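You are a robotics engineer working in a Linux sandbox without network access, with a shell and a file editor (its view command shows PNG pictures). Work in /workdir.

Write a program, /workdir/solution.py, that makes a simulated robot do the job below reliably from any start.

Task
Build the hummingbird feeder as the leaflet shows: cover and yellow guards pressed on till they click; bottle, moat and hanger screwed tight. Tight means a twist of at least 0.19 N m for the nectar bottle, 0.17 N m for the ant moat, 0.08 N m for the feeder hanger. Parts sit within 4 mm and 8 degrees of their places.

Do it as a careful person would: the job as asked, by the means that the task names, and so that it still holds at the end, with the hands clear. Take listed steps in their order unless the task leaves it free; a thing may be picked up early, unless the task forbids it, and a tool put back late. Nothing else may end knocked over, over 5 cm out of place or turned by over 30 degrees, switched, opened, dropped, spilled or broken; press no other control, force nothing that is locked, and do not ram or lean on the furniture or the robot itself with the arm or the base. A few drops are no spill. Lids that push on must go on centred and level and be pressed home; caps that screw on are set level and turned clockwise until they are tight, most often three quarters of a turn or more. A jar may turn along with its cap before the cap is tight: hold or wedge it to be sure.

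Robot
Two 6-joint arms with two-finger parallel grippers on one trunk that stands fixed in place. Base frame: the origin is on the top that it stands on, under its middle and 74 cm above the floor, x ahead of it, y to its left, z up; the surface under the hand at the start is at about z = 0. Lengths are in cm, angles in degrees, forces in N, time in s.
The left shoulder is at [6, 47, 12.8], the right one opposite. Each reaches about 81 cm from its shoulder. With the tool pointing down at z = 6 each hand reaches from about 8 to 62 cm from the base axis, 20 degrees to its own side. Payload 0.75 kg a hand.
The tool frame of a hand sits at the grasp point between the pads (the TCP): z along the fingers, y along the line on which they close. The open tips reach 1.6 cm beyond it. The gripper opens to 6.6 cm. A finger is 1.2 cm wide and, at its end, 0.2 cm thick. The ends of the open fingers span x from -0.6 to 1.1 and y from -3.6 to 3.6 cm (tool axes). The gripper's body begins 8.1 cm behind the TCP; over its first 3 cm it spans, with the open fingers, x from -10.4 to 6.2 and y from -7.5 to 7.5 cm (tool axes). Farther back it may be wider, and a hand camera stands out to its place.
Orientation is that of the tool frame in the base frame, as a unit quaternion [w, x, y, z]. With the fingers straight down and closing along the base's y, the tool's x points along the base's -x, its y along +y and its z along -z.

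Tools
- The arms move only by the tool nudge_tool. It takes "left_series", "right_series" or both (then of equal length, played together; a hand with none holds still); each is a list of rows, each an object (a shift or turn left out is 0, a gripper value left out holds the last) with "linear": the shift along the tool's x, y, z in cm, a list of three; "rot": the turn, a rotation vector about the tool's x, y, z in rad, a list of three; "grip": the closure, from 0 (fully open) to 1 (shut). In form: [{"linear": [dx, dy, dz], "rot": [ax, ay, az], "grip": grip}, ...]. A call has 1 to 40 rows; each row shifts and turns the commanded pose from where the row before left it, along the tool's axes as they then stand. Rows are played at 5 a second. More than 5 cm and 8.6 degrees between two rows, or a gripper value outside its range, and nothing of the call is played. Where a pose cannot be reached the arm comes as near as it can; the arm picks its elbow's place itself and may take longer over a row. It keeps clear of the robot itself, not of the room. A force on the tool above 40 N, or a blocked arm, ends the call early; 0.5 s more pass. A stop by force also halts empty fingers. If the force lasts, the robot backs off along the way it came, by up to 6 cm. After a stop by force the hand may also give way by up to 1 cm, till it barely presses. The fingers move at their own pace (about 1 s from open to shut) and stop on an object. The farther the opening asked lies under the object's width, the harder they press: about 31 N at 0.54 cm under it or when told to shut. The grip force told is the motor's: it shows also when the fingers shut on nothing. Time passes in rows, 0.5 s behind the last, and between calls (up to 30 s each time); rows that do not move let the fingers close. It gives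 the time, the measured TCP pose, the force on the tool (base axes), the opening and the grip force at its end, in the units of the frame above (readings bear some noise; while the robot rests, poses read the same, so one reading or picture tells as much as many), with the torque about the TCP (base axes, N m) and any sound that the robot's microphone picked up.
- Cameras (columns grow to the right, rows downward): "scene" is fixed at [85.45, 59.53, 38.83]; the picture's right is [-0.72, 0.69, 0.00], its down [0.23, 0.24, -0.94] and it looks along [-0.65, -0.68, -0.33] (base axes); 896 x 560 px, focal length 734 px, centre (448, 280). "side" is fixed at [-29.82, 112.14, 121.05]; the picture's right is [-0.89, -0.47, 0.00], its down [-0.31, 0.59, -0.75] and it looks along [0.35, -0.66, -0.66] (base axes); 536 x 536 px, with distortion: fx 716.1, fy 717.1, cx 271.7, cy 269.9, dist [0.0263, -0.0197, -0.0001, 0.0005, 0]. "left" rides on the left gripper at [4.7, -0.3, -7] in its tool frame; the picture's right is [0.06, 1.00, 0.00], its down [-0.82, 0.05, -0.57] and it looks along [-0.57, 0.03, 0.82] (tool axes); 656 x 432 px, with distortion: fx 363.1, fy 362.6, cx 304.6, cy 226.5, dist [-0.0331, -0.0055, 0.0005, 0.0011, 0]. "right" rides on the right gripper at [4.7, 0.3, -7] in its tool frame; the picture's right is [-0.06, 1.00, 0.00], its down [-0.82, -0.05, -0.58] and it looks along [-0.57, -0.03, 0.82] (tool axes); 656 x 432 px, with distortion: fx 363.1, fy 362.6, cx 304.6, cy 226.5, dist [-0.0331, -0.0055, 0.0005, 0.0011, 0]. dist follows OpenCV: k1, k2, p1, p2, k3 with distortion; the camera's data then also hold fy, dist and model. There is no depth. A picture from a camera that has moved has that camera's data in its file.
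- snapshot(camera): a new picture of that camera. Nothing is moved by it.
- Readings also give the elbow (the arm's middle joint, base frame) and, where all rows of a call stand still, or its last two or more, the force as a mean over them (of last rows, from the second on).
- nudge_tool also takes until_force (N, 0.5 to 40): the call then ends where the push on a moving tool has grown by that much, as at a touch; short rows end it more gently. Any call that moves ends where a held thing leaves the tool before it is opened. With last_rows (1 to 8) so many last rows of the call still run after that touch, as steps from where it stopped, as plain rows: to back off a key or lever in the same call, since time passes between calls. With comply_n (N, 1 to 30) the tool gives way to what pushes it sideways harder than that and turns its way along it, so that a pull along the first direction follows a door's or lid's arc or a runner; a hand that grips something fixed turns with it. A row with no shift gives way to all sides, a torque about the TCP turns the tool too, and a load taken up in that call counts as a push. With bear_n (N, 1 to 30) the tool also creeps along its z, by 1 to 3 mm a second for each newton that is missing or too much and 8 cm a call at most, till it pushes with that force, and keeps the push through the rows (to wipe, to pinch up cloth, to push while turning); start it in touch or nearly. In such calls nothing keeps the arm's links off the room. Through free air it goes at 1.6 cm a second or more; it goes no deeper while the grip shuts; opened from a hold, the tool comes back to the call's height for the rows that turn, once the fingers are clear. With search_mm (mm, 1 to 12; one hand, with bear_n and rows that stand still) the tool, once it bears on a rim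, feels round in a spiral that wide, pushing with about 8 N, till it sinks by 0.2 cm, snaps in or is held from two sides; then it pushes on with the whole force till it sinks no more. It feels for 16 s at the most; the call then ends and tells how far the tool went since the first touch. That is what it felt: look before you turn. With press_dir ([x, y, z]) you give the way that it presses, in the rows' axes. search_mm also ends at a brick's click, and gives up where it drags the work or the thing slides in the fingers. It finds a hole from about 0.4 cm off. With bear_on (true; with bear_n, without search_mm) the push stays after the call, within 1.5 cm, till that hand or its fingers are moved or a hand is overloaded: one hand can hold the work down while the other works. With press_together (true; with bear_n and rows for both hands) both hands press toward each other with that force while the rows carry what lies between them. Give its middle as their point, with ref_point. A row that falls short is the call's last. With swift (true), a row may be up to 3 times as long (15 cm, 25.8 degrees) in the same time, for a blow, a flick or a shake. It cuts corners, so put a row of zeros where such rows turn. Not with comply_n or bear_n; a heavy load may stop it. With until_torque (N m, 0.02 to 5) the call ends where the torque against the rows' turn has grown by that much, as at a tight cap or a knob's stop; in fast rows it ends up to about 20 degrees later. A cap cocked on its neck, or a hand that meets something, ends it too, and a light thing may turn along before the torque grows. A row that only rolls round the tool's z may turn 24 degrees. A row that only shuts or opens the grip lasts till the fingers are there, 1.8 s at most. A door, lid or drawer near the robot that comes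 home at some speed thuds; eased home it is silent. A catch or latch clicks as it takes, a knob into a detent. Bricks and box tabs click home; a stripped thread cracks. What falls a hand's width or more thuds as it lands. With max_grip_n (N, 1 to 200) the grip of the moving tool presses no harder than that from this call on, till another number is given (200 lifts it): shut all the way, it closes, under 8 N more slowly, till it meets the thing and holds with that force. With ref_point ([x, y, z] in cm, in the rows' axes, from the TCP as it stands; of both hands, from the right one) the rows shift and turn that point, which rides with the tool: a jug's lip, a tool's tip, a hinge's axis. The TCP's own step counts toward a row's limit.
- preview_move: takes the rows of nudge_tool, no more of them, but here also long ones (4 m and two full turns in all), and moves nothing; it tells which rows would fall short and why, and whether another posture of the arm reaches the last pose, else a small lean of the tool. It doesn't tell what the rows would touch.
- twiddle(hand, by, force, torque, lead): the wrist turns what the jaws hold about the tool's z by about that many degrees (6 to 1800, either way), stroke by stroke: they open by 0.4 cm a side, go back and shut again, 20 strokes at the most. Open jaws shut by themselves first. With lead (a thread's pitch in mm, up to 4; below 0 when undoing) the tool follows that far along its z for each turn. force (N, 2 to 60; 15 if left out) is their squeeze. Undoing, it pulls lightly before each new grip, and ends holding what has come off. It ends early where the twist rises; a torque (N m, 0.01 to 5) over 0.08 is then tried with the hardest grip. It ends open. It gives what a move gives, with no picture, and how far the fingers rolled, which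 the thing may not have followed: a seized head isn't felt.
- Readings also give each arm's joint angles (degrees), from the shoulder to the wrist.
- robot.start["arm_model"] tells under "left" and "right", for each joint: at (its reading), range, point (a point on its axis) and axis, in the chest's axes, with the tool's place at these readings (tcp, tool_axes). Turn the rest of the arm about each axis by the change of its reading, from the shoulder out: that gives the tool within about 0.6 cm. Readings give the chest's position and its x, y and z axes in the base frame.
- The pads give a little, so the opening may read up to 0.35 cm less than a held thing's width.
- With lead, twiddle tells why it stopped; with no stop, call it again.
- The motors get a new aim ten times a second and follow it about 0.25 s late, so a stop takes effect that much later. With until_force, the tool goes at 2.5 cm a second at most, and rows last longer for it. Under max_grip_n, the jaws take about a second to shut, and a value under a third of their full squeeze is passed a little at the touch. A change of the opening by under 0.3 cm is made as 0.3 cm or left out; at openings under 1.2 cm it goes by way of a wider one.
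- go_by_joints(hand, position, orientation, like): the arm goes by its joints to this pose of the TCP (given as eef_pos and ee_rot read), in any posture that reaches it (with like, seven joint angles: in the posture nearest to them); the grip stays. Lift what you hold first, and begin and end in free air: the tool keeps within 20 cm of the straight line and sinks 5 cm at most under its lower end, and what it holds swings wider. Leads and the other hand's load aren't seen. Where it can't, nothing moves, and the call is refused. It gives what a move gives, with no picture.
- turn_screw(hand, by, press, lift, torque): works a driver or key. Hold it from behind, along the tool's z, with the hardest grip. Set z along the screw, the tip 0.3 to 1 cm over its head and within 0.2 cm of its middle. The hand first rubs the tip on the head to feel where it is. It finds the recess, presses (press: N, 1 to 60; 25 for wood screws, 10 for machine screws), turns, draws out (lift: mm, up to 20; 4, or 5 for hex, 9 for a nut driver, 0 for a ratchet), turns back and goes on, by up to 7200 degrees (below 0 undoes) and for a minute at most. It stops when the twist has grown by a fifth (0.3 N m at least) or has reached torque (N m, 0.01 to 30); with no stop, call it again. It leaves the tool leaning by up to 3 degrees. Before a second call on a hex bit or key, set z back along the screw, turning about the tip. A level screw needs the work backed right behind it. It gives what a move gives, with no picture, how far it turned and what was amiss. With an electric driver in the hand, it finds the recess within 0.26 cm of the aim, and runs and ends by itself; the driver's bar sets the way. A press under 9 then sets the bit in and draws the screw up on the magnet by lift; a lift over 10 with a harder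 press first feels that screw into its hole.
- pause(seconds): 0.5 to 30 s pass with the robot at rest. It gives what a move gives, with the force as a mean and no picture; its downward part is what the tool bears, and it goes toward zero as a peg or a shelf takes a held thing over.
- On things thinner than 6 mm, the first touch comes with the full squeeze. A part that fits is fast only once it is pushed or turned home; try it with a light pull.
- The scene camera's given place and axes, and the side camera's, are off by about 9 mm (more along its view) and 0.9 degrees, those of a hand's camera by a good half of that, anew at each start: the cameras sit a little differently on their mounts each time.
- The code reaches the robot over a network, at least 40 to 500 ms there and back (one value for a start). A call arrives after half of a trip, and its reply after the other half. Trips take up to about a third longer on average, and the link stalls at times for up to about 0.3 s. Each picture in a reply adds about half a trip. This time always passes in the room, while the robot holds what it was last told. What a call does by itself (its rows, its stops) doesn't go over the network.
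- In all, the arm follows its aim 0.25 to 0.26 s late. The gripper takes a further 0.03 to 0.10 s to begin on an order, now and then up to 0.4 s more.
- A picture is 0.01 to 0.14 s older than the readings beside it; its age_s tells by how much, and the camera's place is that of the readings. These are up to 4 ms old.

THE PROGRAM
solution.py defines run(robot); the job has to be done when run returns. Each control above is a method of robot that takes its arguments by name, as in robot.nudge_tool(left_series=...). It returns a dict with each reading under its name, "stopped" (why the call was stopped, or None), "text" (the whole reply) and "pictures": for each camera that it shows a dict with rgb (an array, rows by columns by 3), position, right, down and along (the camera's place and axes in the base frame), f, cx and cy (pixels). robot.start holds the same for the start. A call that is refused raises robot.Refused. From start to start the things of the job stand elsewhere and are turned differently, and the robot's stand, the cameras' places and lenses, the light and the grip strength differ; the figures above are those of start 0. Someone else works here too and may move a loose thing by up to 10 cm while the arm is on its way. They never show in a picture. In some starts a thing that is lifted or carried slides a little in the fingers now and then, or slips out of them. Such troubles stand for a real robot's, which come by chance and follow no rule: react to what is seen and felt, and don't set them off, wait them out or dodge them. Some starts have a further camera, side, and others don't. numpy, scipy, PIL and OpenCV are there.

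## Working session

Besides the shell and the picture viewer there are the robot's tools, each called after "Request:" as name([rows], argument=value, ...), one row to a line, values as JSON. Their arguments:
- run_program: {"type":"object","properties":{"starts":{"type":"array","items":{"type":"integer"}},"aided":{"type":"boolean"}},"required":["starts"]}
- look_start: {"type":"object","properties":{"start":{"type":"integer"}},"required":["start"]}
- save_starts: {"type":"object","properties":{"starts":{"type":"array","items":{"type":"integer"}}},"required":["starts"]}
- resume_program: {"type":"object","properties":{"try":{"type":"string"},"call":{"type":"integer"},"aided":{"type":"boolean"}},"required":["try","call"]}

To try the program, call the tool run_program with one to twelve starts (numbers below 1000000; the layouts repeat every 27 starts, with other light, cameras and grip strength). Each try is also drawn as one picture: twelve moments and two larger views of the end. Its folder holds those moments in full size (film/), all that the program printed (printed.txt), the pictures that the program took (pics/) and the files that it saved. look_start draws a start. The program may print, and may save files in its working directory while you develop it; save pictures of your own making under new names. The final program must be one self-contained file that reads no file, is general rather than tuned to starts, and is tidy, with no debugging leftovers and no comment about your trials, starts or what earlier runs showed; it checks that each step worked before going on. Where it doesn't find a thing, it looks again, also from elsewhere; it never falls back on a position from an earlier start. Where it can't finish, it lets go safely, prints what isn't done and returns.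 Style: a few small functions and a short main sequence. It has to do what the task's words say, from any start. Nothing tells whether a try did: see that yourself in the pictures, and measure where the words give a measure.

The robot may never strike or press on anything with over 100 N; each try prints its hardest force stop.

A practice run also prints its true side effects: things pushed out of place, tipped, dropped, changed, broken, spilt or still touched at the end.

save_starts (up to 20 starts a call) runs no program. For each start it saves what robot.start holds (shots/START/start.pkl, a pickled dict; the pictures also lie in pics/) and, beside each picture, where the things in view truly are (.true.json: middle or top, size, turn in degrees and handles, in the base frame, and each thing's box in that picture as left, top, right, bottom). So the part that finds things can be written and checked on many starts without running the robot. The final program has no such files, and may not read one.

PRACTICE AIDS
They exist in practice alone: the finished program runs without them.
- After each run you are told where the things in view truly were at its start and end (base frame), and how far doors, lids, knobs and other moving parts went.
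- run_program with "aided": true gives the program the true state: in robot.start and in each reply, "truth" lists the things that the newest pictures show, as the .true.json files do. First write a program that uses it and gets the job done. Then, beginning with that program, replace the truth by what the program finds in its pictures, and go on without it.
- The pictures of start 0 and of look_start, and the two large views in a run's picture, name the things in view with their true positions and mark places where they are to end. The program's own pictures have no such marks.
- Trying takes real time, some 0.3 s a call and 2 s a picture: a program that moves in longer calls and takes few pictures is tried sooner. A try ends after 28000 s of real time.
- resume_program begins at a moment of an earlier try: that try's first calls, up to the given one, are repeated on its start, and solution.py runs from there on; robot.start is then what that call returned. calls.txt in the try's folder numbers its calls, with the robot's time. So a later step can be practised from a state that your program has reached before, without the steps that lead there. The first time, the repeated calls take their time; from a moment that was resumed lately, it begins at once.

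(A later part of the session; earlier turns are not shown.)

```bash
cd /workdir; sed -n 850,1215p solution.py
```

```text
    grid = table_grid(MAP_CORNER, MAP_SIZE, MAP_STEP)
    brown = votes(views, "board", 0.7) * (1 - votes(views, "red", 1.0)) * (grid[..., 0] < leaflet[0, 3])
    for (depth, width), studs in BOARDS:
        board, T = Box((-depth / 2, -width / 2, -1), (depth / 2, width / 2, 0.7)), rectangle_in(brown, (depth, width))
        brown = brown * (board.distance(carry(inv(T), grid)) > 0.3)
        fixtures += [(board, T), (studs, T)]
    return fixtures


def likely_places(kind, views, heights):
    """Places, best first, where a blot of the part's colour and size stands out."""
    radius = 6.4 if kind is RING else kind.shape.high[0] * (1.3 if kind is HANGER else 1)
    span = MAP_STEP * np.arange(-int(radius / MAP_STEP) - 5, int(radius / MAP_STEP) + 6)
    out = np.hypot(span, span[:, None]) - radius
    pattern = contrast((out < 0) & (out > (-0.7 if kind is RING else -9)), (out > 0.3) & (out < 1.2), 0.4 if kind is BOTTLE else 1)
    found = []
    for height in heights:
        score = cv2.filter2D(votes(views, "striped" if kind is BOTTLE else kind.colour, height), -1, pattern)
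        peaks = np.argwhere((score > 0.25) & (score == cv2.dilate(score, np.ones((7, 7)))))
        found += [(score[i, j], *(MAP_CORNER + MAP_STEP * np.array([i, j])), height) for i, j in peaks]
    places = []
    for _, *place in sorted(found, reverse=True):
        if all(length(np.subtract(place, other)) > radius + 1 for other in places):
            places.append(np.array(place))
    return places


def resting_poses(kind, place, floor, tilts, step=60):
    """Ways in which a part may lie at these tilts with its middle over a place."""
    poses = []
    for tilt in tilts:
        upright = tilt % 180 == 0
        rolls = np.arange(0, kind.period or 1, min(kind.period / 3, 45) or 1)
        poses += [turn(Z, heading) @ turn(Y, tilt) @ turn(Z, roll)
                  for heading in ([0] if upright else range(0, 360, step))
                  for roll in (rolls if upright else rolls[::2])]
    return standing_on(kind, shift(place) @ np.array(poses) @ shift(-kind.shape.middle), floor)


def striped_poses(views, poses):
    """Of the bottle's poses, shifted about, those whose stripes and stud fall best on the pictures'."""
    poses = (shift(box_points((-4, -4, 0), (4, 4, 0), 0.5))[:, None] @ poses).reshape(-1, 4, 4).astype(np.float32)
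    axis, score = poses[:, None, :3, 2], np.zeros(len(poses))
    middles, arc = poses[:, None, :3, 3] + np.float32(STRIPES)[:, None] * axis, np.radians(np.float32([-50, -17, 17, 50]))
    for view in views[:4]:
        across = unit(np.cross(axis, np.float32(view.eye) - middles))
        out = np.cross(across, axis)[:, :, None] * np.cos(arc)[:, None] + across[:, :, None] * np.sin(arc)[:, None]
        for colour, points in (("stripe", middles[:, :, None] + 2.7 * out), ("red", poses[:, None, :3, 3] + 12.9 * axis)):
            mask = np.float32(view.colours[colour] > 127) * view.clear
            near = np.clip(cv2.GaussianBlur(mask, (0, 0), 3) - cv2.GaussianBlur(mask, (0, 0), 10), -0.1, 0.2)
            score += view.sample(near, points.reshape(len(poses), -1, 3)).mean(1) * (1 if colour == "stripe" else 0.2)
    best = []
    while len(best) < 6:
        best.append(poses[score.argmax()].astype(float))
        score[length(poses[:, :3, 3] - best[-1][:3, 3]) < 1.5] = -np.inf
    return best


def resting_fit(kind, views, guess, reach=0.6, most=200, rise=1.0):
    """Fits a part that lies still; one that stands upright is taken to stay so. The bottle's ends are told by its stud."""
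    tilt = 0.001 if abs(guess[2, 2]) > 0.9999 else 15
    T, quality = fit(kind, views, guess, (2, 2, rise, tilt, tilt, 30), reach, most=most)
    if kind is BOTTLE:
        seen, shown = showing(STUD, views, T)
        quality *= min(0.5 + (shown + 0.02) / (seen + 0.02), 1)
    return T, quality


def levelled(kind, T):
    """The pose turned about the part's middle till it stands exactly upright, or upside down."""
    axis, pivot = np.cross(T[:3, 2], np.sign(T[2, 2]) * Z), shift(middle_of(kind, T))
    return pivot @ spin(np.degrees(np.arcsin(length(axis))) * unit(axis + 1e-12)) @ inv(pivot) @ T


def bore_seen(views, T):
    """Above 0 if a guard at T has its dark bore at the lower end, below 0 if it is the other way up."""
    total = 0.0
    for view in views:
        facing = unit(view.eye - middle_of(GUARD, T)) @ T[:3, 2]
        rings = [carry(T, around(12, r)[:, :3, 3] + (1.6 if facing > 0 else 0) * Z) for r in (0.17, 0.3, 0.66)]
        if view.sample(view.clear, rings[2]).all():
            inner, middle, rim = [view.sample(view.rgb[..., 1], ring).mean() + 5 for ring in rings]
            total += trust(view, T[:3, 3]) * facing ** 3 * np.log((inner + middle) / 2 / rim / 0.75)
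    return total


def nozzles_lined_up(views, T, span=45.0):
    """The cover's pose, turned about its axis to where the pictures show the nozzles' outlines."""
    poses = T @ turn(Z, np.arange(-span, span, 0.25))
    score = np.zeros(len(poses))
    angles = np.radians(np.r_[np.linspace(0, 180, 9), [180] * 5, np.linspace(180, 360, 5), [0] * 5])[:, None]
    heights = np.r_[[2.85] * 9, np.linspace(2.6, 1.4, 5), [1.2] * 5, np.linspace(1.4, 2.6, 5)][:, None]
    feet = (poses[:, None] @ NOZZLES)[:, :, None, :3, 3]
    for view in views:
        way = unit(feet + 2 * T[:3, 2] - view.eye)
        across = unit(np.cross(way, T[:3, 2]))
        out = np.cos(angles) * across + np.sin(angles) * np.cross(across, way)
        tone = np.log(cv2.GaussianBlur(view.rgb, (0, 0), 0.6).astype(np.float32) + 15)
        inner, outer = [(feet + heights * T[:3, 2] + r * out).reshape(len(poses), -1, 3) for r in (0.33, 0.47)]
        step = np.minimum(length(view.sample(tone, inner) - view.sample(tone, outer)), 0.4)
        seen = view.sample(view.clear, outer)
        score += trust(view, T[:3, 3]) * (seen * (step - np.median(step[seen > 0]) if seen.any() else 0)).mean(1)
    return poses[np.convolve(score, np.hanning(9), "same").argmax()]


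def best_turn(views, T, marks, span):
    """Pose T, turned about its axis to where the pictures show the most of some marks, given as (colour, points)."""
    turns = np.arange(-span, span)
    poses = T @ turn(Z, turns)
    seen, shown = sum(np.sum([view.share(colour, carry(poses, points)) for view in views], axis=(0, 3)) for colour, points in marks)
    return poses[np.convolve(shown / (seen + 1) * (1 - np.abs(turns) / 900), np.hanning(7), "same").argmax()]


def spokes_lined_up(views, T):
    return best_turn(views, T, [("green", np.vstack([around(4, r)[:, :3, 3] + 0.75 * Z for r in (6.9, 7.2, 7.5)]))], 45)


def floor_under(kind, T, floors):
    return min(floors, key=lambda height: abs(height - lowest(kind, T)))


def guard_pose(views, T, quality, floor):
    """A guard is nearly a ball: with its middle found, each way in which it can lie flat is tried."""
    flat = [fit(GUARD, views, guess, (2, 2, 0.05, 0.001, 0.001, 30), 0.5, 60)
            for guess in resting_poses(GUARD, middle_of(GUARD, T), floor, GUARD.rests, 30)]
    return max([(T, 0.9 * quality), *flat], key=lambda pair: pair[1] + 0.5 * bore_seen(views, pair[0]))


def best_fit(kind, views, guesses, floors):
    """Of some guesses at how a part lies, the one that ends up fitting best; lying flat on a floor counts for more."""
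    fits = [resting_fit(kind, views, T, 1.2 if kind in (BASIN, RING, COVER) else 0.7, 30, 0.1) for T in guesses]
    final = []
    for T, _ in sorted(fits, key=lambda pair: -pair[1])[:4]:
        floor = floor_under(kind, T, floors)
        if abs(T[2, 2]) > 0.92:
            final.append(resting_fit(kind, views, standing_on(kind, levelled(kind, T), floor), 0.4, rise=0.02))
        if abs(T[2, 2]) < 0.995:
            T, quality = resting_fit(kind, views, T, 0.4)
            final.append((T, quality * (0.9 if -0.3 < lowest(kind, T) - floor < 0.8 else 0.6) * (0.8 if abs(T[2, 2]) > 0.92 else 1)))
    return max(final, key=lambda pair: pair[1])


def pose_at(kind, views, place, floors, *known):
    """The way in which a part lies near a place, on one of these floors or leaning on something; and how well that fits."""
    views = sorted((v for v in views if v.share(kind.colour, place[None])[0][0]), key=lambda v: length(v.eye - place))[:6]
    guesses = np.vstack([resting_poses(kind, place, floor, kind.rests, 12 if kind is BOTTLE else 60) for floor in floors])
    T, quality = best_fit(kind, views, [*(striped_poses(views, guesses) if kind is BOTTLE else guesses), *known], floors)
    if quality < 0.4 and kind is not BOTTLE:
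        leaning = np.vstack([resting_poses(kind, place, floor, (12, 28)) for floor in floors[:2]])
        T, quality = max((T, quality), best_fit(kind, views, leaning, floors), key=lambda pair: pair[1])
    if kind is GUARD:
        T, quality = guard_pose(views, T, quality, floor_under(kind, T, floors))
    return {COVER: nozzles_lined_up, RING: spokes_lined_up}.get(kind, lambda _, T: T)(views, T), quality


# ---------------------------------------------------------------- the table and what is on it

FAR = 3.0                           # clearances are told up to this
CAMERA = np.array([4.7, 0.0, -7.0])
SIGHT = turn(Y, -18)[:3, 2]         # a direction that the camera sees past the fingers


class Part:
    def __init__(self, kind, T):
        self.kind, self.T = kind, T
        self.fitted = False         # whether it is on the feeder
        self.tight = False

    def middle(self):
        return middle_of(self.kind, self.T)


class Bench:
    """What is known to be on the table, and how the arms get round it."""

    def __init__(self, arms, views):
        self.arms, self.fixtures, self.parts = arms, find_fixtures(views), []
        self.busy = None            # the arm that is out over the table
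        self.take_stock(views)

    def loose(self, *kinds):
        return [part for part in self.parts if part.kind in kinds and not part.fitted]

    def fitted(self, *kinds):
        return [part for part in self.parts if part.kind in kinds and part.fitted]

    def room(self, points, radii=0.0, skip=(), table=True):
        """How far balls are from the table and from all that is on it."""
        points, radii = points.astype(np.float32), np.broadcast_to(radii, points.shape[:-1])
        free = np.minimum(points[..., 2] - radii, FAR) if table else np.full(radii.shape, FAR)
        reach = radii.max(initial=0) + FAR
        for shape, T in self.fixtures + [(part.kind.shape, part.T) for part in self.parts if part not in skip]:
            own = (points - T[:3, 3].astype(np.float32)) @ T[:3, :3].astype(np.float32)
            near = ((own > shape.low - reach) & (own < shape.high + reach)).all(-1)
            if near.any():
                free[near] = np.minimum(free[near], shape.distance(own[near]) - radii[near])
        return free

    def clearance(self, arm, q, hand=None, skip=()):
        """How far the arm is from all things at joint angles q: as it is now, or with the balls `hand` on its tool."""
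        if hand is None:
            hand, skip = hand_balls(arm.gap()), [arm.held]
            if arm.held:
                hand = np.vstack([hand, balls(carry(arm.hold, arm.held.kind.shape.skin[::5]), 0.2)])
        return self.room(*arm.body(q, hand), skip).min(-1)

    def travel(self, arm, goal):
        """Brings an arm to joint angles, by a way that is clear for it and for the part it holds."""
        start, best = arm.joints(), (-np.inf, None)
        for up, fold in ((0, 0), (8, 0), (16, 0), (25, 10), (35, 25), (50, 30)):
            lift = np.array([0, -up, fold, 0, 0, 0])
            for vias in ([(start + goal) / 2 + lift], [start + lift, goal + lift]) if up else ([],):
                stops = np.array([start, *vias, goal])
                if np.isnan(arm.solve(arm.tool_at(stops[1:]))).any() and vias:
                    continue
                path = np.vstack([np.linspace(a, b, int(np.abs(b - a).max() / 3) + 4) for a, b in zip(stops, stops[1:])])
                free, places = self.clearance(arm, path), arm.tool_at(path)[:, :3, 3]
                need = np.minimum(2.0, np.minimum(*[free[end] + 0.15 * length(places - places[end]) for end in (0, -1)]) - 0.3)
                best = max(best, (min((free - need).min(), 0), stops[1:]), key=lambda way: way[0])
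            if best[0] == 0:
                break
        if best[0] < -1.2 or self.clearance(arm, goal) < -0.5:
            raise Trouble(f"the {arm.name} arm finds no clear way")
        for q in best[1]:
            arm.swing(q)

    def use(self, arm):
        """Parks the arm that was at work, if it is another."""
        if self.busy not in (None, arm):
            self.park(self.busy)
        self.busy = arm

    def park(self, arm):
        self.travel(arm, parked(arm))
        arm.open()

    def nearest_arm(self, place, habit=6):
        return min(self.arms, key=lambda arm: length(arm.shoulder[:3, 3] - place) - habit * (arm is self.busy))

    def close_views(self, part, count=2, slant=35, distance=14):
        """Pictures of a part from near by, from different sides."""
        place, radius = part.middle(), part.kind.shape.radius
        arm = self.nearest_arm(place)
        self.use(arm)
        turns = (turn(Z, np.arange(0, 360, 20))[:, None] @ turn(Y, np.arange(-72, 73, 12)) @ TOOL_DOWN).reshape(-1, 4, 4)
        tools = np.vstack([shift(place) @ turns @ shift(-CAMERA - (distance + more + 1.5 * radius) * SIGHT) for more in (0, 5)])
        q = arm.solve(tools)
        reached = np.isfinite(q).all(-1)
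        q, eyes = q[reached], carry(tools[reached], CAMERA[None])[:, 0]
        ways = unit(eyes - place)
        hidden = self.room(place + ways[:, None] * (radius + np.arange(1.2, 12, 0.7))[:, None], table=False).min(-1) < 0.7
        cost = ((np.degrees(np.arccos(ways[:, 2])) - slant) / 15) ** 2 + 4 * hidden + length(eyes - place) / 5
        cost[self.clearance(arm, q, hand_balls(FULL_GAP)) < 2] = np.inf
        views = []
        for _ in range(count + 3 if np.isfinite(cost).any() else 0):
            best = np.argmin(cost + arm.awkwardness(q) + length(q - arm.joints()) / 120)
            cost += 10 * np.maximum(1 - length(ways - ways[best]) / 0.9, 0)
            with suppress(Trouble):
                self.travel(arm, q[best])
                arm.open()
                views.append(arm.look())
            if len(views) == count:
                return views
        raise Trouble(f"the {arm.name} camera cannot get to the {part.kind.name}")

    def floors_at(self, place, kind):
        """Heights of what a part near a place may lie on."""
        spots = place * (1, 1, 0) + around(8, min(0.7 * kind.shape.radius, 4))[:, :3, 3] - 0.15 * Z
        on_board = np.any([shape.distance(carry(inv(T), spots)) < 0 for shape, T in self.fixtures[4::2]], axis=0)
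        floors = set(0.7 * on_board)
        if any(length((place - basin.T[:3, 3])[:2]) < 7.5 for basin in self.fitted(BASIN)):
            floors |= {3.5 if self.fitted(COVER) else 0.65, *HEIGHTS[kind]}
        return sorted(floors)

    def inspect(self, part):
        """Looks closely at how a loose part lies; and round about, if it is not where it was."""
        kind = part.kind
        for _ in range(3):
            place = part.middle()
            T, quality = pose_at(kind, self.close_views(part), place, self.floors_at(place, kind), part.T)
            if quality > 0.3:
                part.T = T
                return
            views = self.close_views(part, 4, 25, 25)
            self.parts.remove(part)
            if not self.add_found(kind, views, [part]):
                break
        raise Trouble(f"the {kind.name} is not where it was")

    def add_found(self, kind, views, missing):
        """Searches pictures for some missing parts of a kind, and notes those that it finds. Returns how many."""
        heights = {BOTTLE: [5, 8], HANGER: [1.3]}.get(kind, [kind.shape.middle[2] + 0.3])
        if self.fitted(BASIN):
            heights.append(HEIGHTS[kind][1] + kind.shape.middle[2])
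        places = [place for place in likely_places(kind, views, heights)
                  if min(shape.distance(carry(inv(T), place[None]))[0] for shape, T in self.fixtures[:4]) > 0.5
                  and all(length(part.middle() - place) > 1.5 for part in self.parts if part.kind.colour == kind.colour)]
        found, count = [pose_at(kind, views, place, self.floors_at(place, kind)) for place in places[:len(missing) + 2]], 0
        for T, quality in sorted(found, key=lambda pair: -pair[1]):
            taken = np.mean(self.room(carry(T, kind.shape.inside), table=False) < 0) > 0.3
            if count < len(missing) and quality > 0.2 and not taken:
                missing[count].T = T
                self.parts.append(missing[count])
                count += 1
        return count

    def take_stock(self, views):
        """Drops the loose parts that the pictures don't show where they were, and finds those that are missing."""
        self.parts = [part for part in self.parts if part.fitted or resting_fit(part.kind, views, part.T, 0.3, rise=0.1)[1] > 0.25]
        for kind in KINDS:
            missing = kind.count - sum(part.kind is kind for part in self.parts)
            if missing:
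                self.add_found(kind, views, [Part(kind, None) for _ in range(missing)])

    def base(self):
        """The part by which the feeder's place is known."""
        return self.fitted(BASIN, RING, COVER)[-1]

    def feeder(self):
        """The feeder's frame on the table."""
        T = self.base().T
        return shift(T[:3, 3] * (1, 1, 0)) @ turn(Z, azimuth(T[:3, 0]))

    def locate(self, views, reach=0.6, span=5):
        """Notes where pictures show the feeder to be, within `reach` cm and `span` degrees of where it was."""
        base = self.base()
        T, quality = fit(base.kind, views, base.T, (reach, reach, 0.03, 0.001, 0.001, 0.001), reach)
        if quality < 0.18:
            seen, shown = showing(base.kind, views, base.T)
            if len(views) == 1 and shown > 0.7 * seen - 0.03:     # too little is in sight, and that agrees
                return
            raise Trouble("the feeder is not where it was")
        T[2, 3] = base.T[2, 3]
        marks = [(part.kind.colour, carry(inv(base.T) @ part.T, part.kind.shape.inside[:40])) for part in self.fitted(FLOWER, GUARD)]
        if marks and span > 5:
            T, span = best_turn(views, T, marks, span), 5
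        if base.kind is COVER and len(marks) < 8:
            T = nozzles_lined_up(views, T, min(span, 45))
        if base.kind is RING:
            T = spokes_lined_up(views, T)
        self.move_feeder(T @ inv(base.T))

    def look_at_feeder(self):
        self.locate(self.close_views(self.base(), slant=45), 1.5, 45)

    def move_feeder(self, motion):
        for part in self.fitted(*KINDS):
            part.T = motion @ part.T

    def survey(self, turned):
        """Looks over the whole table again, with the hands turned so as to see it from elsewhere."""
        views = []
        for arm in self.arms:
            self.use(arm)
            for low, high in zip(tour_stops(arm, 0, turned), tour_stops(arm, 7, turned)):
                for q in [q for q in (low, high) if np.isfinite(q).all() and self.clearance(arm, q) > 2.5][:1]:
                    with suppress(Trouble):
                        self.travel(arm, q)
                        arm.open()
                        views.append(arm.look())
        if self.fitted(BASIN):
            base = self.base()
            places = likely_places(base.kind, views, [base.T[2, 3] + 1])[:3]
            found = [fit(base.kind, views, shift((place - base.T[:3, 3]) * (1, 1, 0)) @ base.T, (2, 2, 0.03, 0.001, 0.001, 0.001), 1.2)
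                     for place in [base.T[:3, 3]] + [place for place in places if length(place - base.T[:3, 3]) < 14]]
            self.move_feeder(shift((max(found, key=lambda pair: pair[1])[0] - base.T)[:3, 3] * (1, 1, 0)))
```

```bash
cd /workdir; sed -n 1215,1700p solution.py
```

```text
            self.move_feeder(shift((max(found, key=lambda pair: pair[1])[0] - base.T)[:3, 3] * (1, 1, 0)))
            views += self.close_views(base, 3)
            self.locate(views[-3:], 1.0, 180)
        self.take_stock(views)


# ---------------------------------------------------------------- choosing grasps

PITCHES = np.arange(-180, 180, 15)  # of the fingers, from the part's axis
RISE = 3.5                          # how far a part is lifted and lowered


@lru_cache
def grasps(kind):
    """Tool frames in a part's frame, by grip, pitch and turn about its axis; NaN where the hand would touch the part."""
    turns = turn(Z, np.arange(0, 360, 30 if kind is FLOWER else 15))
    pad, found = (0.0 if kind in SCREWED else 0.3, 0, 1.15), []
    for radius, height, width in kind.grips:
        G = turns @ shift((0, radius, height)) @ turn(Y, PITCHES)[:, None] @ TOOL_DOWN @ shift(np.negative(pad))
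        shut, coming = hand_balls(width), hand_balls(opening(kind))[:, :3]
        points = np.vstack([shut[shut[:, 2] < 0.3, :3]] + [coming - back * Z for back in (0, 1, 2)])
        clear = np.array([kind.shape.distance(carry(row, points)).min(-1) > -0.03 for row in G])
        found.append(np.where(clear[..., None, None], G, np.nan))
    return np.array(found)


def opening(kind):
    return min(kind.grips[0][2] + 1.5, FULL_GAP)


def standoff(kind, G):
    """How far the hand goes back from a grasp to be clear of the part."""
    skin = carry(inv(G), kind.shape.skin[::3])
    return np.maximum(3.0 - skin[..., 2].min(-1), 4.5)


def effort(bench, arm, part, T, G, slack=0.25):
    """The price of taking or leaving a part at pose(s) T with grasp(s) G; endless where it cannot be done."""
    tools = T @ G
    cost = np.full(tools.shape[:-2], np.inf)
    fair = (np.abs(tools[..., 2, 1]) < slack) & (tools[..., 2, 2] < 0.1)
    tools, back = tools[fair], np.multiply.outer(standoff(part.kind, np.broadcast_to(G, tools.shape)[fair]), -Z)
    if not len(tools):
        return cost
    q = arm.solve(np.stack([tools, tools @ shift(back / 2), tools @ shift(back), shift(RISE * Z) @ tools], 1))
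    price = arm.awkwardness(q).max(1) + (tilt_of(tools @ TOOL_DOWN) / 40) ** 2 + (tools[:, 2, 1] / 0.15) ** 2
    price[np.abs(q - q[:, :1]).max((1, 2)) > 40] = np.inf
    for stop in range(3):
        left = np.isfinite(price)
        free = bench.clearance(arm, q[left, stop], hand_balls(opening(part.kind)), [part])
        price[left] += np.where(free < -slack, np.inf, np.maximum(1 - free / 0.5, 0) ** 2 - 10 * np.minimum(free, 0))
    cost[fair] = price
    return cost


def efforts(bench, part, T, slack=0.25):
    """The prices of all grasps of a part at pose T, by arm, grip, pitch and turn."""
    G = grasps(part.kind)
    second_best = np.arange(len(G))[:, None, None] + (part.kind is FLOWER) * (np.arange(G.shape[2]) % 2)
    return np.array([effort(bench, arm, part, T, G, slack) for arm in bench.arms]) + 0.5 * second_best


def free_poses(bench, part, near, count=7):
    """Poses in which a part can be put on the bare table, near a place."""
    kind, found = part.kind, []
    spots = box_points((8, -36, 0), (48, 36, 0), 2)
    ways = [(heading, tilt, 0 if tilt in kind.rests else 1) for tilt in kind.stops for heading in range(0, 360 if tilt else 1, 45)]
    heading, tilt, drop = np.transpose(ways)
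    turns = standing_on(kind, turn(Z, heading) @ turn(Y, tilt) @ turn(Z, 90 * (kind is HANGER)) @ shift(-kind.shape.middle), drop)
    margin = kind.shape.high[0] + 2.5
    spots = spots[bench.room(spots + 0.7 * Z, margin, [part], table=False) > 0]
    while len(spots) and len(found) < count:
        spot = spots[np.argmin(length(spots - near))]
        poses = shift(spot) @ turns
        poses = poses[bench.room(carry(poses, kind.shape.skin[::3]), 0, [part], table=False).min(-1) > 1.5]
        found += [poses] if len(poses) else []
        spots = spots[length(spots - spot) > (5 if len(poses) else 1)]
    return [T for poses in found for T in poses]


def plan(bench, part, goal):
    """Arms and grasps for a part's next move, best first; and where it is put down if it cannot go straight to its goal."""
    takes, leaves = efforts(bench, part, part.T, 0.5), efforts(bench, part, goal).min(-1)
    cost, stop = takes + leaves[..., None], None
    if cost.min() > 6:
        best = cost.min()
        near = (part.middle() + 2 * goal[:3, 3]) / 3 * (1, 1, 0)
        for T in free_poses(bench, part, near):
            there = efforts(bench, part, T).min(-1)
            rest = 3 + min((there + leaves).min(), 12 + tilt_of(T) / 5 + length(T[:3, 3] - goal[:3, 3]) / 5)
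            if (takes + there[..., None]).min() + rest < best:
                cost, stop = takes + there[..., None], T
                best = cost.min() + rest
    order = np.argwhere(np.isfinite(cost))[np.argsort(cost[np.isfinite(cost)])][:60]
    return [(bench.arms[arm], grasps(part.kind)[tuple(index)]) for arm, *index in order], stop


def first_in_reach(bench, part, choices):
    """The first arm and grasp that the robot's own body leaves room for. The fingers are opened for it."""
    for arm, G in choices:
        bench.use(arm)
        arm.open(opening(part.kind))
        if arm.reaches(part.T @ G @ shift(0.4 * Z)):
            return arm, G
    raise Trouble(f"no hand can get at the {part.kind.name}")


# ---------------------------------------------------------------- taking and leaving parts

def confirm(part, view):
    """The pose of a part as a new picture shows it, which must be about where it was."""
    tilt = 0.001 if part.T[2, 2] > 0.9999 else 1.5
    T, quality = fit(part.kind, [view], part.T, (0.2, 0.2, 0.03, tilt, tilt, 2), 0.4)
    if quality < 0.25:
        raise Trouble(f"the {part.kind.name} is not where it was")
    return T


def check_hold(arm):
    """Looks at whether the part has slid in the fingers, and notes how. Returns the view."""
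    view, part, (first, hold) = arm.look(), arm.held, arm.gripped
    arm.hold = slide_between(first, view, part.kind.shape, hold) @ hold
    part.T = arm.pose() @ arm.hold
    return view


def grasp(bench, arm, part, G):
    bench.travel(arm, arm.solve(part.T @ G @ shift(-standoff(part.kind, G) * Z)))
    part.T = confirm(part, arm.look())
    arm.line(arm.line_up(part.T @ G @ shift(-1.8 * Z), np.zeros(3)) @ part.T @ G, 0.7)
    arm.grip()
    arm.held, arm.hold, arm.width = part, inv(arm.pose()) @ part.T, arm.gap()
    arm.hold[1, 3] = inv(G)[1, 3]
    if all(abs(arm.width - width) > 0.2 + 0.15 * width for _, _, width in part.kind.grips):
        arm.width = np.inf
        raise Trouble(f"the {part.kind.name} is not in the fingers")
    arm.gripped = arm.look(), arm.hold


def carry_over(bench, arm, goal, turns):
    """Brings the part in hand over a goal, in the handiest of these turns about its axis. Returns the turn."""
    turns = turn(Z, turns)
    cost = effort(bench, arm, arm.held, goal @ turns, inv(arm.hold), 0.6)
    if not np.isfinite(cost.min()):
        raise Trouble(f"the {arm.held.kind.name} cannot be brought to its place")
    q = arm.solve(shift(RISE * Z) @ goal @ turns @ inv(arm.hold))
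    best = np.argmin(cost + np.nan_to_num(length(q - arm.joints())) / 300)
    bench.travel(arm, q[best])
    return turns[best]


def lower(arm, goal, depth):
    """Lowers the part in hand to a pose, from `depth` over it, unless it is held up. Returns how far above it stays."""
    tool, foot = goal @ inv(arm.hold), arm.hold[:3, 3]
    bias = arm.line_up(shift(depth * Z) @ tool, foot)
    unloaded = arm.read("ft_force")[2]
    for height in [*np.linspace(depth, 0, int(depth / 0.55) + 2)[1:], -0.25, -0.5]:
        arm.line(bias @ shift(height * Z) @ tool, 0.3)
        off, push = (arm.pose() @ arm.hold - goal)[:3, 3], arm.read("ft_force")[2] - unloaded
        if off[2] < 0.2 or (off[2] > height + 0.25 and push > 6):
            break
        bias = shift(-0.5 * off * (1, 1, 0)) @ bias
    return off[2]


def bear_down(arm, newtons, point):
    """Presses a point of the tool down till the force is felt, or a click is heard. Returns the force felt."""
    felt, clicks = 0.0, arm.clicks
    for _ in range(14):
        felt = arm.bear(np.clip(newtons + 2 - felt, 3, 7), point)
        if felt > newtons or arm.clicks > clicks:
            break
    return felt


def let_go(arm):
    """Opens the fingers and draws them back."""
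    part, back = arm.held, standoff(arm.held.kind, inv(arm.hold))
    if not part.fitted:
        part.T = arm.pose() @ arm.hold
    arm.grip(max(opening(part.kind), arm.gap() + 1))
    arm.held = None
    arm.line(arm.pose() @ shift(-back * Z))


def put_down(bench, arm, T):
    """Sets the part in hand on the table."""
    T = T @ carry_over(bench, arm, T, np.arange(0, 360, 15))
    check_hold(arm)
    lower(arm, T, 1.0)
    let_go(arm)


def fetch(bench, part, goal):
    """Takes a part so that it can go to its goal, with stops on the way if it has to. Returns the arm that holds it."""
    for _ in range(4):
        choices, stop = plan(bench, part, goal)
        arm, G = first_in_reach(bench, part, choices)
        grasp(bench, arm, part, G)
        arm.line(shift(RISE * Z) @ arm.pose())
        check_hold(arm)
        if stop is None:
            return arm
        put_down(bench, arm, stop)
        bench.inspect(part)
    raise Trouble(f"the {part.kind.name} cannot be taken the right way up")


def withdraw(bench, arm):
    """Puts aside what an arm holds, wherever it was broken off, and parks it."""
    part = arm.held
    with suppress(*TROUBLES):
        if part and not part.fitted and arm.holds():
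            arm.line(shift(RISE * Z) @ arm.pose())
            check_hold(arm)
            poses = free_poses(bench, part, part.middle())
            costs = [effort(bench, arm, part, T @ turn(Z, np.arange(0, 360, 15)), inv(arm.hold), 0.6).min() for T in poses]
            if poses:
                put_down(bench, arm, poses[np.argmin(costs)])
    with suppress(*TROUBLES):
        if arm.held:
            let_go(arm)
        elif bench.clearance(arm, arm.joints()) < 1:
            arm.line(arm.pose() @ shift(-5 * Z))
    if part and not part.fitted:
        bench.parts.remove(part)
    with suppress(*TROUBLES):
        bench.park(arm)


# ---------------------------------------------------------------- building the feeder

CLICK_FORCE, STEADYING = 30, 18     # N


def free_seats(bench, kind):
    """The places on the feeder, in its frame and at the table's height, where a part of this kind is lacking."""
    taken = [inv(bench.feeder()) @ part.T for part in bench.fitted(kind)]
    return [seat for seat in (NOZZLES if kind.count > 1 else [np.eye(4)])
            if all(length((seat - T)[:2, 3]) > 2 for T in taken)]


def resting_height(kind):
    """How high a part sits once it is put on, and before it is screwed down."""
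    return HEIGHTS[kind][1 if kind in SCREWED else 2]


def sits(bench, T, seat, height):
    """Whether a part at pose T is level on a seat, at this height."""
    off = (inv(bench.feeder() @ seat @ shift(height * Z)) @ T)[:3, 3]
    return length(off[:2]) < 0.35 and abs(off[2]) < 0.35 and tilt_of(T) < 7


def claim(bench, part, seat, height):
    """Notes that a part is on its seat."""
    T = bench.feeder() @ seat @ shift(height * Z)
    part.T, part.fitted = T @ turn(Z, azimuth((inv(T) @ part.T)[:3, 0])), True
    bench.parts.sort(key=lambda other: KINDS.index(other.kind))


def seen_at(bench, part, seat, height):
    """Whether a close look shows a part on its seat. Notes where the feeder is meanwhile."""
    kind = STUD if part.kind is BOTTLE else part.kind
    views = bench.close_views(Part(kind, part.T), slant=65 if part.kind in SCREWED else 48)
    tilt = {STUD: 0.001, GUARD: 1, FLOWER: 2}.get(kind, 10)
    T, quality = fit(kind, views, part.T, (1, 1, 1, tilt, tilt, 10), 0.6 if kind.count > 1 else 1.2)
    if kind is RING:
        T, quality = pose_at(RING, views, part.middle(), [height], T)
    if kind in (COVER, FLOWER, GUARD):
        bench.locate(views, 1.0)
    elif quality > 0.22 and abs(T[2, 3] - height) < 0.35 and tilt_of(T) < 7:
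        bench.move_feeder(shift((T - bench.feeder())[:3, 3] * (1, 1, 0)))
    if not part.fitted:
        part.T = T
    return quality > 0.22 and sits(bench, T, seat, height)


# Where a part is tried, round about its place; x points away from the shoulder.
ASIDE = np.vstack([np.zeros(3), around(6, 0.28)[[3, 0, 2, 5, 1, 4], :3, 3], around(6, 0.5, 30)[:, :3, 3]]) - 0.07 * X
TIP = np.array([0.35, 0, 1.6])      # the end of the shut fingers


def ease_on(bench, arm, seat):
    """Lowers the part in hand onto its seat, trying round about if it lands on the rim. Returns the command before any push."""
    kind, (start, rest, _) = arm.held.kind, HEIGHTS[arm.held.kind]
    way = carry_over(bench, arm, bench.feeder() @ seat @ shift(rest * Z), np.arange(0, 360, 90 if kind is COVER else 15))
    for aside in carry(turn(Z, azimuth((bench.feeder() - arm.shoulder)[:3, 3])), ASIDE):
        view, clicks = check_hold(arm), arm.clicks
        if kind in (RING, FLOWER, GUARD):
            bench.locate([view])
        goal = shift(aside) @ bench.feeder() @ seat @ shift(rest * Z) @ way
        left, eased = lower(arm, goal, start - rest), arm.sent
        if left < 0.4 and kind is not RING and arm.clicks == clicks:
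            bear_down(arm, 8 if kind is COVER else 4, arm.hold[:3, 3])
        over = (arm.pose() @ arm.hold)[2, 3] - rest
        if over < -0.9:
            raise Trouble(f"the {kind.name} does not meet its seat")
        if over < (0.12 if kind is COVER and arm.clicks == clicks else 0.4):
            return eased
        arm.line(shift(RISE * Z) @ goal @ inv(arm.hold))
    raise Trouble(f"the {kind.name} does not go on")


def press_by_tips(bench, part):
    """Presses a part straight down with the fingertips. Returns whether it has clicked, or was as deep as it goes."""
    gap, top = (2.9 if part.kind is COVER else 0.0), {COVER: 3.0, GUARD: 1.6}[part.kind]
    arm = bench.nearest_arm(part.middle(), 0)
    tools = shift(part.T[:3, 3] + top * Z) @ turn(Z, np.arange(0, 360, 15)) @ TOOL_DOWN @ shift(-TIP)
    tool, clicks = tools[arm.awkwardness(arm.solve(tools)).argmin()], arm.clicks
    if np.isnan(arm.solve(shift(np.outer([0, RISE], Z)) @ tool)).any():
        return False
    bench.use(arm)
    bench.travel(arm, arm.solve(shift(RISE * Z) @ tool))
    arm.grip(gap)
    arm.line(arm.line_up(shift(0.8 * Z) @ tool, TIP) @ tool, 0.3)
    bear_down(arm, CLICK_FORCE + 4, TIP)
    over = carry(arm.pose(), TIP[None])[0, 2] - top - HEIGHTS[part.kind][2]
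    arm.line(shift(RISE * Z) @ tool)
    return arm.clicks > clicks or abs(over) < 0.12


def settle(bench, part, seat):
    """Looks at whether a part sits on its seat, and presses it home if it has yet to click. Returns whether it is fitted."""
    height = resting_height(part.kind)
    if seen_at(bench, part, seat, height) and (part.fitted or part.kind not in CLICKING or press_by_tips(bench, part)):
        claim(bench, part, seat, height)
    return part.fitted


def put_on(bench, part, seat):
    """Brings a loose part to its seat, and presses it home if it is one that clicks."""
    kind, rest, height = part.kind, HEIGHTS[part.kind][1], resting_height(part.kind)
    arm = fetch(bench, part, bench.feeder() @ seat @ shift(rest * Z))
    clicks = arm.clicks
    try:
        eased = ease_on(bench, arm, seat)
        if kind in CLICKING and arm.clicks == clicks:
            bear_down(arm, CLICK_FORCE, arm.hold[:3, 3])
    finally:
        part.T = arm.pose() @ arm.hold
        if kind in CLICKING and arm.clicks > clicks and part.T[2, 3] < rest + 0.4:
            claim(bench, part, seat, height)
    arm.send([eased])
    let_go(arm)
    part.T = shift((height - part.T[2, 3]) * Z) @ part.T
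    if not settle(bench, part, seat):
        raise Trouble(f"the {kind.name} does not sit right")


SWEPT = Shape(*[tube(0, radius, low, 30) for radius, low in ((4.5, -1.6), (5.7, 1), (7, 3), (8.2, 7), (11, 9))])   # by a rolling hand


def steady(bench, arm, other_tool):
    """Presses shut fingers on the cover's rim so that the feeder cannot spin, out of the other hand's way."""
    spots = bench.base().T @ around(4, 5.1) @ shift(1.45 * Z)
    slants = turn(Z, np.arange(-60, 61, 15))[:, None, None] @ turn(Y, np.arange(20, 70, 8))[:, None] @ turn(Z, np.arange(0, 360, 45))
    tools = (spots[:, None] @ slants.reshape(-1, 4, 4) @ TOOL_DOWN @ shift(-TIP)).reshape(-1, 4, 4)
    q = arm.solve(np.stack([tools, tools @ shift(-5 * Z)], 1))
    cost = arm.awkwardness(q).max(1) + (tilt_of(tools @ TOOL_DOWN) / 50) ** 2
    left, hand = np.isfinite(cost), hand_balls(0)
    points, radii = arm.body(q[left, 0], hand[hand[:, 2] < 0.5])
    apart = (SWEPT.distance(points - other_tool[:3, 3]) - radii).min(-1)
    free = np.minimum(bench.room(points, radii).min(-1), bench.clearance(arm, q[left, 1], hand) - 1)
    cost[left] += np.where((apart < 0.7) | (free < 0.1), np.inf, np.maximum(4 - apart, 0) ** 2 / 2)
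    best = cost.argmin()
    if not np.isfinite(cost[best]):
        raise Trouble("the feeder cannot be held")
    bench.use(arm)
    arm.grip()
    bench.travel(arm, q[best, 1])
    arm.line(shift(0.5 * Z) @ tools[best])
    arm.line(shift(-0.2 * Z) @ tools[best], 0.4)
    bear_down(arm, STEADYING, TIP)
    if length((arm.pose() - tools[best])[:3, 3]) > 0.8:
        raise Trouble("the fingers have missed the cover")
    bench.busy = None


def screw(arm, kind):
    """Turns the part between the open fingers clockwise till the twist has risen twice running. Returns whether it has."""
    centred, rises = arm.sent[:5], 0
    for _ in range(14):
        if arm.sent[5] > 20:
            arm.grip(FULL_GAP)
            arm.roll(-180, 23)
            arm.send([np.r_[centred, arm.sent[5]]])
        if arm.gap() > 6:
            arm.grip()
            if abs(arm.gap() - kind.grips[0][2]) > 0.6:
                raise Trouble(f"the {kind.name} is not in the fingers")
            arm.bear(3, np.zeros(3))
        stroke = (24, 3) if rises else (min(180, 150 - arm.sent[5]), 6)
        rises = rises + 1 if arm.roll(*stroke, until_torque=1.5 * SCREWED[kind]) else 0
        if rises == 2:
            break
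        if rises:
            bear_down(arm.other, STEADYING, TIP)
    arm.grip(FULL_GAP)
    return rises == 2


def tighten(bench, part):
    """Screws a part down, with one hand over it and the other on the feeder's cover."""
    kind = part.kind
    bench.look_at_feeder()
    arm = bench.nearest_arm(part.middle(), 0)
    pads = (9.5 if kind is BOTTLE else kind.grips[0][1]) + 1.15
    tools = part.T @ shift(pads * Z) @ turn(Z, [0, 180]) @ TOOL_DOWN
    tool = tools[np.nan_to_num(np.abs(arm.solve(tools)[:, 5] + 70), nan=np.inf).argmin()]
    out = azimuth(tool[:3, 3] - arm.shoulder[:3, 3])
    leans = turn(Z, out) @ turn(Y, -np.arange(0, 20, 4)) @ turn(Z, -out)
    overs = shift(tool[:3, 3] + (kind.shape.high[2] + 2.6 - pads) * Z) @ leans @ shift(-tool[:3, 3]) @ tool
    over = overs[(arm.awkwardness(arm.solve(overs)) + 0.1 * np.arange(len(overs))).argmin()]
    if np.isnan(arm.solve(np.array([tool, over]))).any():
        raise Trouble(f"the {kind.name} is too far away to be turned")
    steady(bench, arm.other, tool)
    bench.travel(arm, arm.solve(over))
    arm.line_up(tool, np.zeros(3))
    tight = screw(arm, kind)
    rolled = turn(Z, azimuth((inv(tool) @ arm.pose())[:3, 0]))
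    turned = part.T @ inv(rolled)
    arm.line(over @ rolled)
    bench.park(arm)
    arm.other.line(arm.other.pose() @ shift(-5 * Z))
    bench.park(arm.other)
    bench.look_at_feeder()
    part.T = turned
    claim(bench, part, np.eye(4), HEIGHTS[kind][2])
    part.tight = tight and seen_at(bench, part, np.eye(4), HEIGHTS[kind][2])
    if not part.tight:
        raise Trouble(f"the {kind.name} is not tight")


# ---------------------------------------------------------------- the job

def to_do(bench):
    """The kinds of parts that still need work, in the leaflet's order."""
    return [kind for kind in KINDS if sum(part.tight or kind not in SCREWED for part in bench.fitted(kind)) < kind.count]


def next_step(bench, troubles):
    kind = to_do(bench)[0]
    if kind in SCREWED and bench.fitted(kind):
        return tighten(bench, bench.fitted(kind)[0])
    parts = bench.loose(kind)
    if not parts:
        raise Trouble(f"the {kind.name} is not to be found")
    parts = [part for part in parts if lowest(kind, part.T) > 2.2] or parts     # first any that is on the feeder
    part = parts[troubles % len(parts)]
    bench.inspect(part)
    if kind is BASIN:
        part.fitted = True
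        return
    seat = min(free_seats(bench, kind), key=lambda seat: length((bench.feeder() @ seat - part.T)[:3, 3]))
    if not (sits(bench, part.T, seat, resting_height(kind)) and settle(bench, part, seat)):
        put_on(bench, part, seat)


def build(bench):
    """Works through the leaflet. After a trouble it clears its hands, looks at everything anew and goes on."""
    troubles = 0
    while to_do(bench) and troubles < 16:
        try:
            next_step(bench, troubles)
        except TROUBLES as trouble:
            print(f"Trouble: {trouble}.")
            troubles += 1
            for arm in bench.arms:
                withdraw(bench, arm)
            with suppress(*TROUBLES):
                bench.survey(25 * (troubles - 1) % 100)


def run(robot):
    reading = dict(robot.start)
    arms = [Arm(robot, name, reading) for name in ("left", "right")]
    arms[0].other, arms[1].other = arms[::-1]
    try:
        bench = Bench(arms, first_look(arms))
    except TROUBLES as trouble:
        return print(f"Nothing is done: {trouble}.")
    build(bench)
    for arm in arms:
        withdraw(bench, arm)
    left = ", ".join(kind.name for kind in to_do(bench))
    print(f"Not done: {left}." if left else "The feeder is built.")
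```

```bash
cd /workdir; ls dev tools; cat dev/stub_solution.py; cat dev/cases.py; cat tools/build.py; grep -n "# DEV" src/* | cut -c1-220
```

```text
dev:
C14.pkl
C6.pkl
P.pkl
__pycache__
a.py
bench27.pkl
bench28.pkl
bench29.pkl
bench30.pkl
bench31.pkl
bench32.pkl
bench33.pkl
bench34.pkl
bench35.pkl
bench36.pkl
bench37.pkl
bench38.pkl
cases.py
devlib.py
dims.py
exp.py
findtest.py
fit1.py
fit2.py
fit3.py
fric.py
holdview.py
kin.py
lay.py
old_tail.txt
ov.py
place_stats.py
plantest.py
plantest2.py
prof.py
s0.pkl
s10.pkl
s5.pkl
sfm.py
sfm2.py
slidetest.py
stub.py
stub_solution.py
t27.py
tips.py
topview.py
why.py

tools:
__pycache__
build.py
ctx.sh
lg.sh
mont.py
snaps.py
sum.sh
import sys; sys.path.insert(0,'/workdir/dev')
from stub import *
def run(robot):
    go(robot,troubles=6)
"""inspect cases: the two views taken just before each 'inspect' of a kind"""
from topview import *
import re
def cases(run,name):
    """(bench before, views, logged line) for the first inspect after each checkpoint"""
    L=open(f'/workdir/runs/{run}/log.txt').read().splitlines(); cp=None; out=[]
    for l in L:
        m=re.match(r'== CP (\d+)',l)
        if m: cp=int(m[1]); tr=prev.startswith('TROUBLE')
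        if l.startswith('inspect'):
            if cp is not None and not tr and l.startswith('inspect '+name):
                B=loadB(run,cp); out.append((B,views_of(run,B,cp+2,cp+30)[:2],l))
            cp=None
        prev=l
    return out
def draw(v,kind,T,size=260,half=None):
    im=v.rgb[...,::-1].copy()
    for sh in kind.looks.values():
        for p in v.pixels(carry(T,sh.skin[::2])): cv2.circle(im,(int(p[0]),int(p[1])),1,(255,0,0),-1)
    return im
"""Joins src/ into one file, without the development lines."""
import glob,sys,re,ast
head='''"""Builds the hummingbird feeder.

The hand cameras look over the table, and the arms are calibrated on its grain. Each part is then found by fitting
its shape to the outlines of its colour, taken, eased onto its seat, pressed till it clicks or screwed till it is
tight, and looked at again. After any trouble the hands are cleared and the whole table is looked over anew.
"""
'''
parts=[''.join(l for l in open(f) if not l.rstrip().endswith('# DEV')).strip('\n') for f in sorted(glob.glob('/workdir/src/[a-z]_*.py'))]
text=head+'\n\n\n'.join(parts)+'\n'; tree=ast.parse(text)
names=[n.id for n in ast.walk(tree) if isinstance(n,ast.Name)]+[n.attr for n in ast.walk(tree) if isinstance(n,ast.Attribute)]
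assert not {'log','true','dump','probe','checkpoint'}&{n.id for n in ast.walk(tree) if isinstance(n,ast.Name)}
defs=[n.name for n in ast.walk(tree) if isinstance(n,(ast.FunctionDef,ast.ClassDef))]
print('unused',[d for d in defs if d not in names and not d.startswith('__') and d!='run'],[t.id for n in tree.body if isinstance(n,ast.Assign) for t in ast.walk(n.targets[0]) if isinstance(t,ast.Name) and names.count(t.id)<2])
for f in ast.walk(tree):
    if isinstance(f,ast.FunctionDef):
        st={n.id for n in ast.walk(f) if isinstance(n,ast.Name) and isinstance(n.ctx,ast.Store)}|{a.arg for a in f.args.args}; ld={n.id for n in ast.walk(f) if isinstance(n,ast.Name) and isinstance(n.ctx,ast.Load)}
        if st-ld-{'_','self'}: print(' unused in',f.name,st-ld-{'_','self'})
import builtins
known=set(dir(builtins))|set(defs)|{n.id for n in ast.walk(tree) if isinstance(n,ast.Name) and isinstance(n.ctx,ast.Store)}|{n.arg for n in ast.walk(tree) if isinstance(n,ast.arg)}|{(a.asname or a.name) for n in ast.walk(tree) if isinstance(n,(ast.Import,ast.ImportFrom)) for a in n.names}|{n.name for n in ast.walk(tree) if isinstance(n,ast.ExceptHandler)}
print('undefined',{n.id for n in ast.walk(tree) if isinstance(n,ast.Name)}-known,'lines',text.count('\n'),'longest',max(map(len,text.split('\n'))))
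open(sys.argv[1] if sys.argv[1:] else '/workdir/solution.py','w').write(text)
src/a_core.py:299:            log('    off', off)  # DEV
src/d_calib.py:80:    log('calib', len(pairs), len(first), np.median(length(misfit(x))), x.reshape(2, -1))  # DEV
src/f_fit.py:73:    log('   slide', best[[0, 2, 4]], likeness[pick], len(on))  # DEV
src/i_bench.py:67:        log('  travel', arm.name, goal, len(best[1]), best[0])  # DEV
src/i_bench.py:127:            log('inspect', kind.name, quality, 'moved', middle_of(kind, T) - place, 'tilt', tilt_of(T), 'at', middle_of(kind, T), true(kind, T))  # DEV
src/i_bench.py:152:                log('stock', kind.name, quality, middle_of(kind, T), tilt_of(T))  # DEV
src/i_bench.py:176:        log('  locate', base.kind.name, quality, (T - base.T)[:3, 3], true(base.kind, T))  # DEV
src/i_bench.py:179:            log('   weak', seen, shown)  # DEV
src/j_plan.py:89:    log('plan', part.kind.name, [(bench.arms[a].name, 'grip', int(g), 'pitch', int(PITCHES[p])) for a, g, p, _ in order[:1]], 'cost', cost.min(), 'stop', None if stop is None else (stop[:3, 3], int(tilt_
src/j_plan.py:100:        log('  out of reach')  # DEV
src/k_hands.py:7:    log('  confirm', part.kind.name, quality, six_of(inv(part.T) @ T), true(part.kind, T))  # DEV
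src/k_hands.py:18:    log('  hold', part.kind.name, 'gap', arm.gap(), true(part.kind, part.T))  # DEV
src/k_hands.py:19:    dump('hold', arm, view)  # DEV
src/k_hands.py:27:    log('  at grasp', six_of(inv(part.T @ G) @ arm.pose()), arm.read('ft_force'))  # DEV
src/k_hands.py:31:    log('  gripped', arm.gap(), arm.read('gripper_force'), arm.read('ft_force'))  # DEV
src/k_hands.py:36:    dump('grip', arm, arm.gripped[0])  # DEV
src/k_hands.py:59:        log('    lower', height, off, push)  # DEV
src/k_hands.py:71:        log('    bear', felt, arm.pose()[2, 3])  # DEV
src/l_build.py:39:    log('SEEN', kind.name, quality, (inv(bench.feeder() @ seat @ shift(height * Z)) @ T)[:3, 3], tilt_of(T), true(kind, T))  # DEV
src/l_build.py:63:        log('  goal', true(bench.base().kind, bench.base().T))  # DEV
src/l_build.py:90:    log('  tips', over, arm.clicks - clicks)  # DEV
src/l_build.py:114:        log('  left at', part.T[2, 3], arm.clicks - clicks)  # DEV
src/l_build.py:142:    log('steady', q[best, 0], tilt_of(tools[best] @ TOOL_DOWN), cost[best], apart[cost[left].argmin()])  # DEV
src/l_build.py:149:    log('  tip', (arm.pose() - tools[best])[:3, 3])  # DEV
src/l_build.py:170:        log('  stroke', rises, arm.joints()[5], arm.gap(), arm.pose()[:3, 3], arm.read('moment')[2], arm.read('ft_force')[2])  # DEV
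src/l_build.py:171:        probe(arm, rises)  # DEV
src/z_main.py:32:            checkpoint(bench)  # DEV
src/z_main.py:35:            log('TROUBLE', trouble)  # DEV
src/z_main.py:36:            checkpoint(bench, trouble)  # DEV
src/z_main.py:52:    checkpoint(bench)  # DEV
```

```bash
cd /workdir; ls runs | tail -40 | tr '\n' ' '; echo; ls runs/035_start47 | head -20; ls runs/035_start47 | wc -l; df -h . | tail -1; nproc; cat tools/snaps.py
```

```text
032_start37 032_start38 032_start39 033_start27 033_start32 033_start33 033_start36 033_start37 033_start40 033_start41 033_start42 033_start43 033_start44 033_start45 033_start46 034_start36 035_start47 035_start48 035_start49 035_start50 035_start51 035_start52 035_start53 035_start63 035_start68 035_start69 035_start70 035_start71 036_start108 036_start109 036_start110 036_start111 036_start112 036_start113 036_start114 036_start115 036_start116 036_start118 036_start119 036_start120 
b1018.pkl
b125.pkl
b170.pkl
b214.pkl
b256.pkl
b300.pkl
b352.pkl
b393.pkl
b436.pkl
b479.pkl
b525.pkl
b568.pkl
b637.pkl
b681.pkl
b766.pkl
b782.pkl
b81.pkl
b87.pkl
b927.pkl
calls.txt
28
/dev/vda        252G  9.5G   72G  12% /
2
"""tools/snaps.py RUN t1,t2,.. [RUN t..]: montage of the pictures taken at these robot times"""
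import sys,glob,cv2,numpy as np
ims=[]
for run,ts in zip(sys.argv[1::2],sys.argv[2::2]):
    snaps=[float(c[1]) for c in (l.split() for l in open(f'/workdir/runs/{run}/calls.txt')) if c[3]=='snapshot']
    fs=[f for f in sorted(glob.glob(f'/workdir/runs/{run}/pics/*.png'),key=lambda f:int(f.split('/')[-1].split('_')[0])) if not f.split('/')[-1].startswith('000_')]
    for t in ts.split(','):
        im=cv2.resize(cv2.imread(fs[int(np.argmin(np.abs(np.array(snaps)-float(t)-.5)))]),(394,259),interpolation=cv2.INTER_AREA)
        cv2.putText(im,f'{run[9:]} {t}s',(4,16),0,.55,(255,255,0),2); ims.append(im)
ims+=[ims[0]*0]*(-len(ims)%3)
cv2.imwrite('/workdir/view/m.png',np.vstack([np.hstack(ims[i:i+3]) for i in range(0,len(ims),3)]))
```

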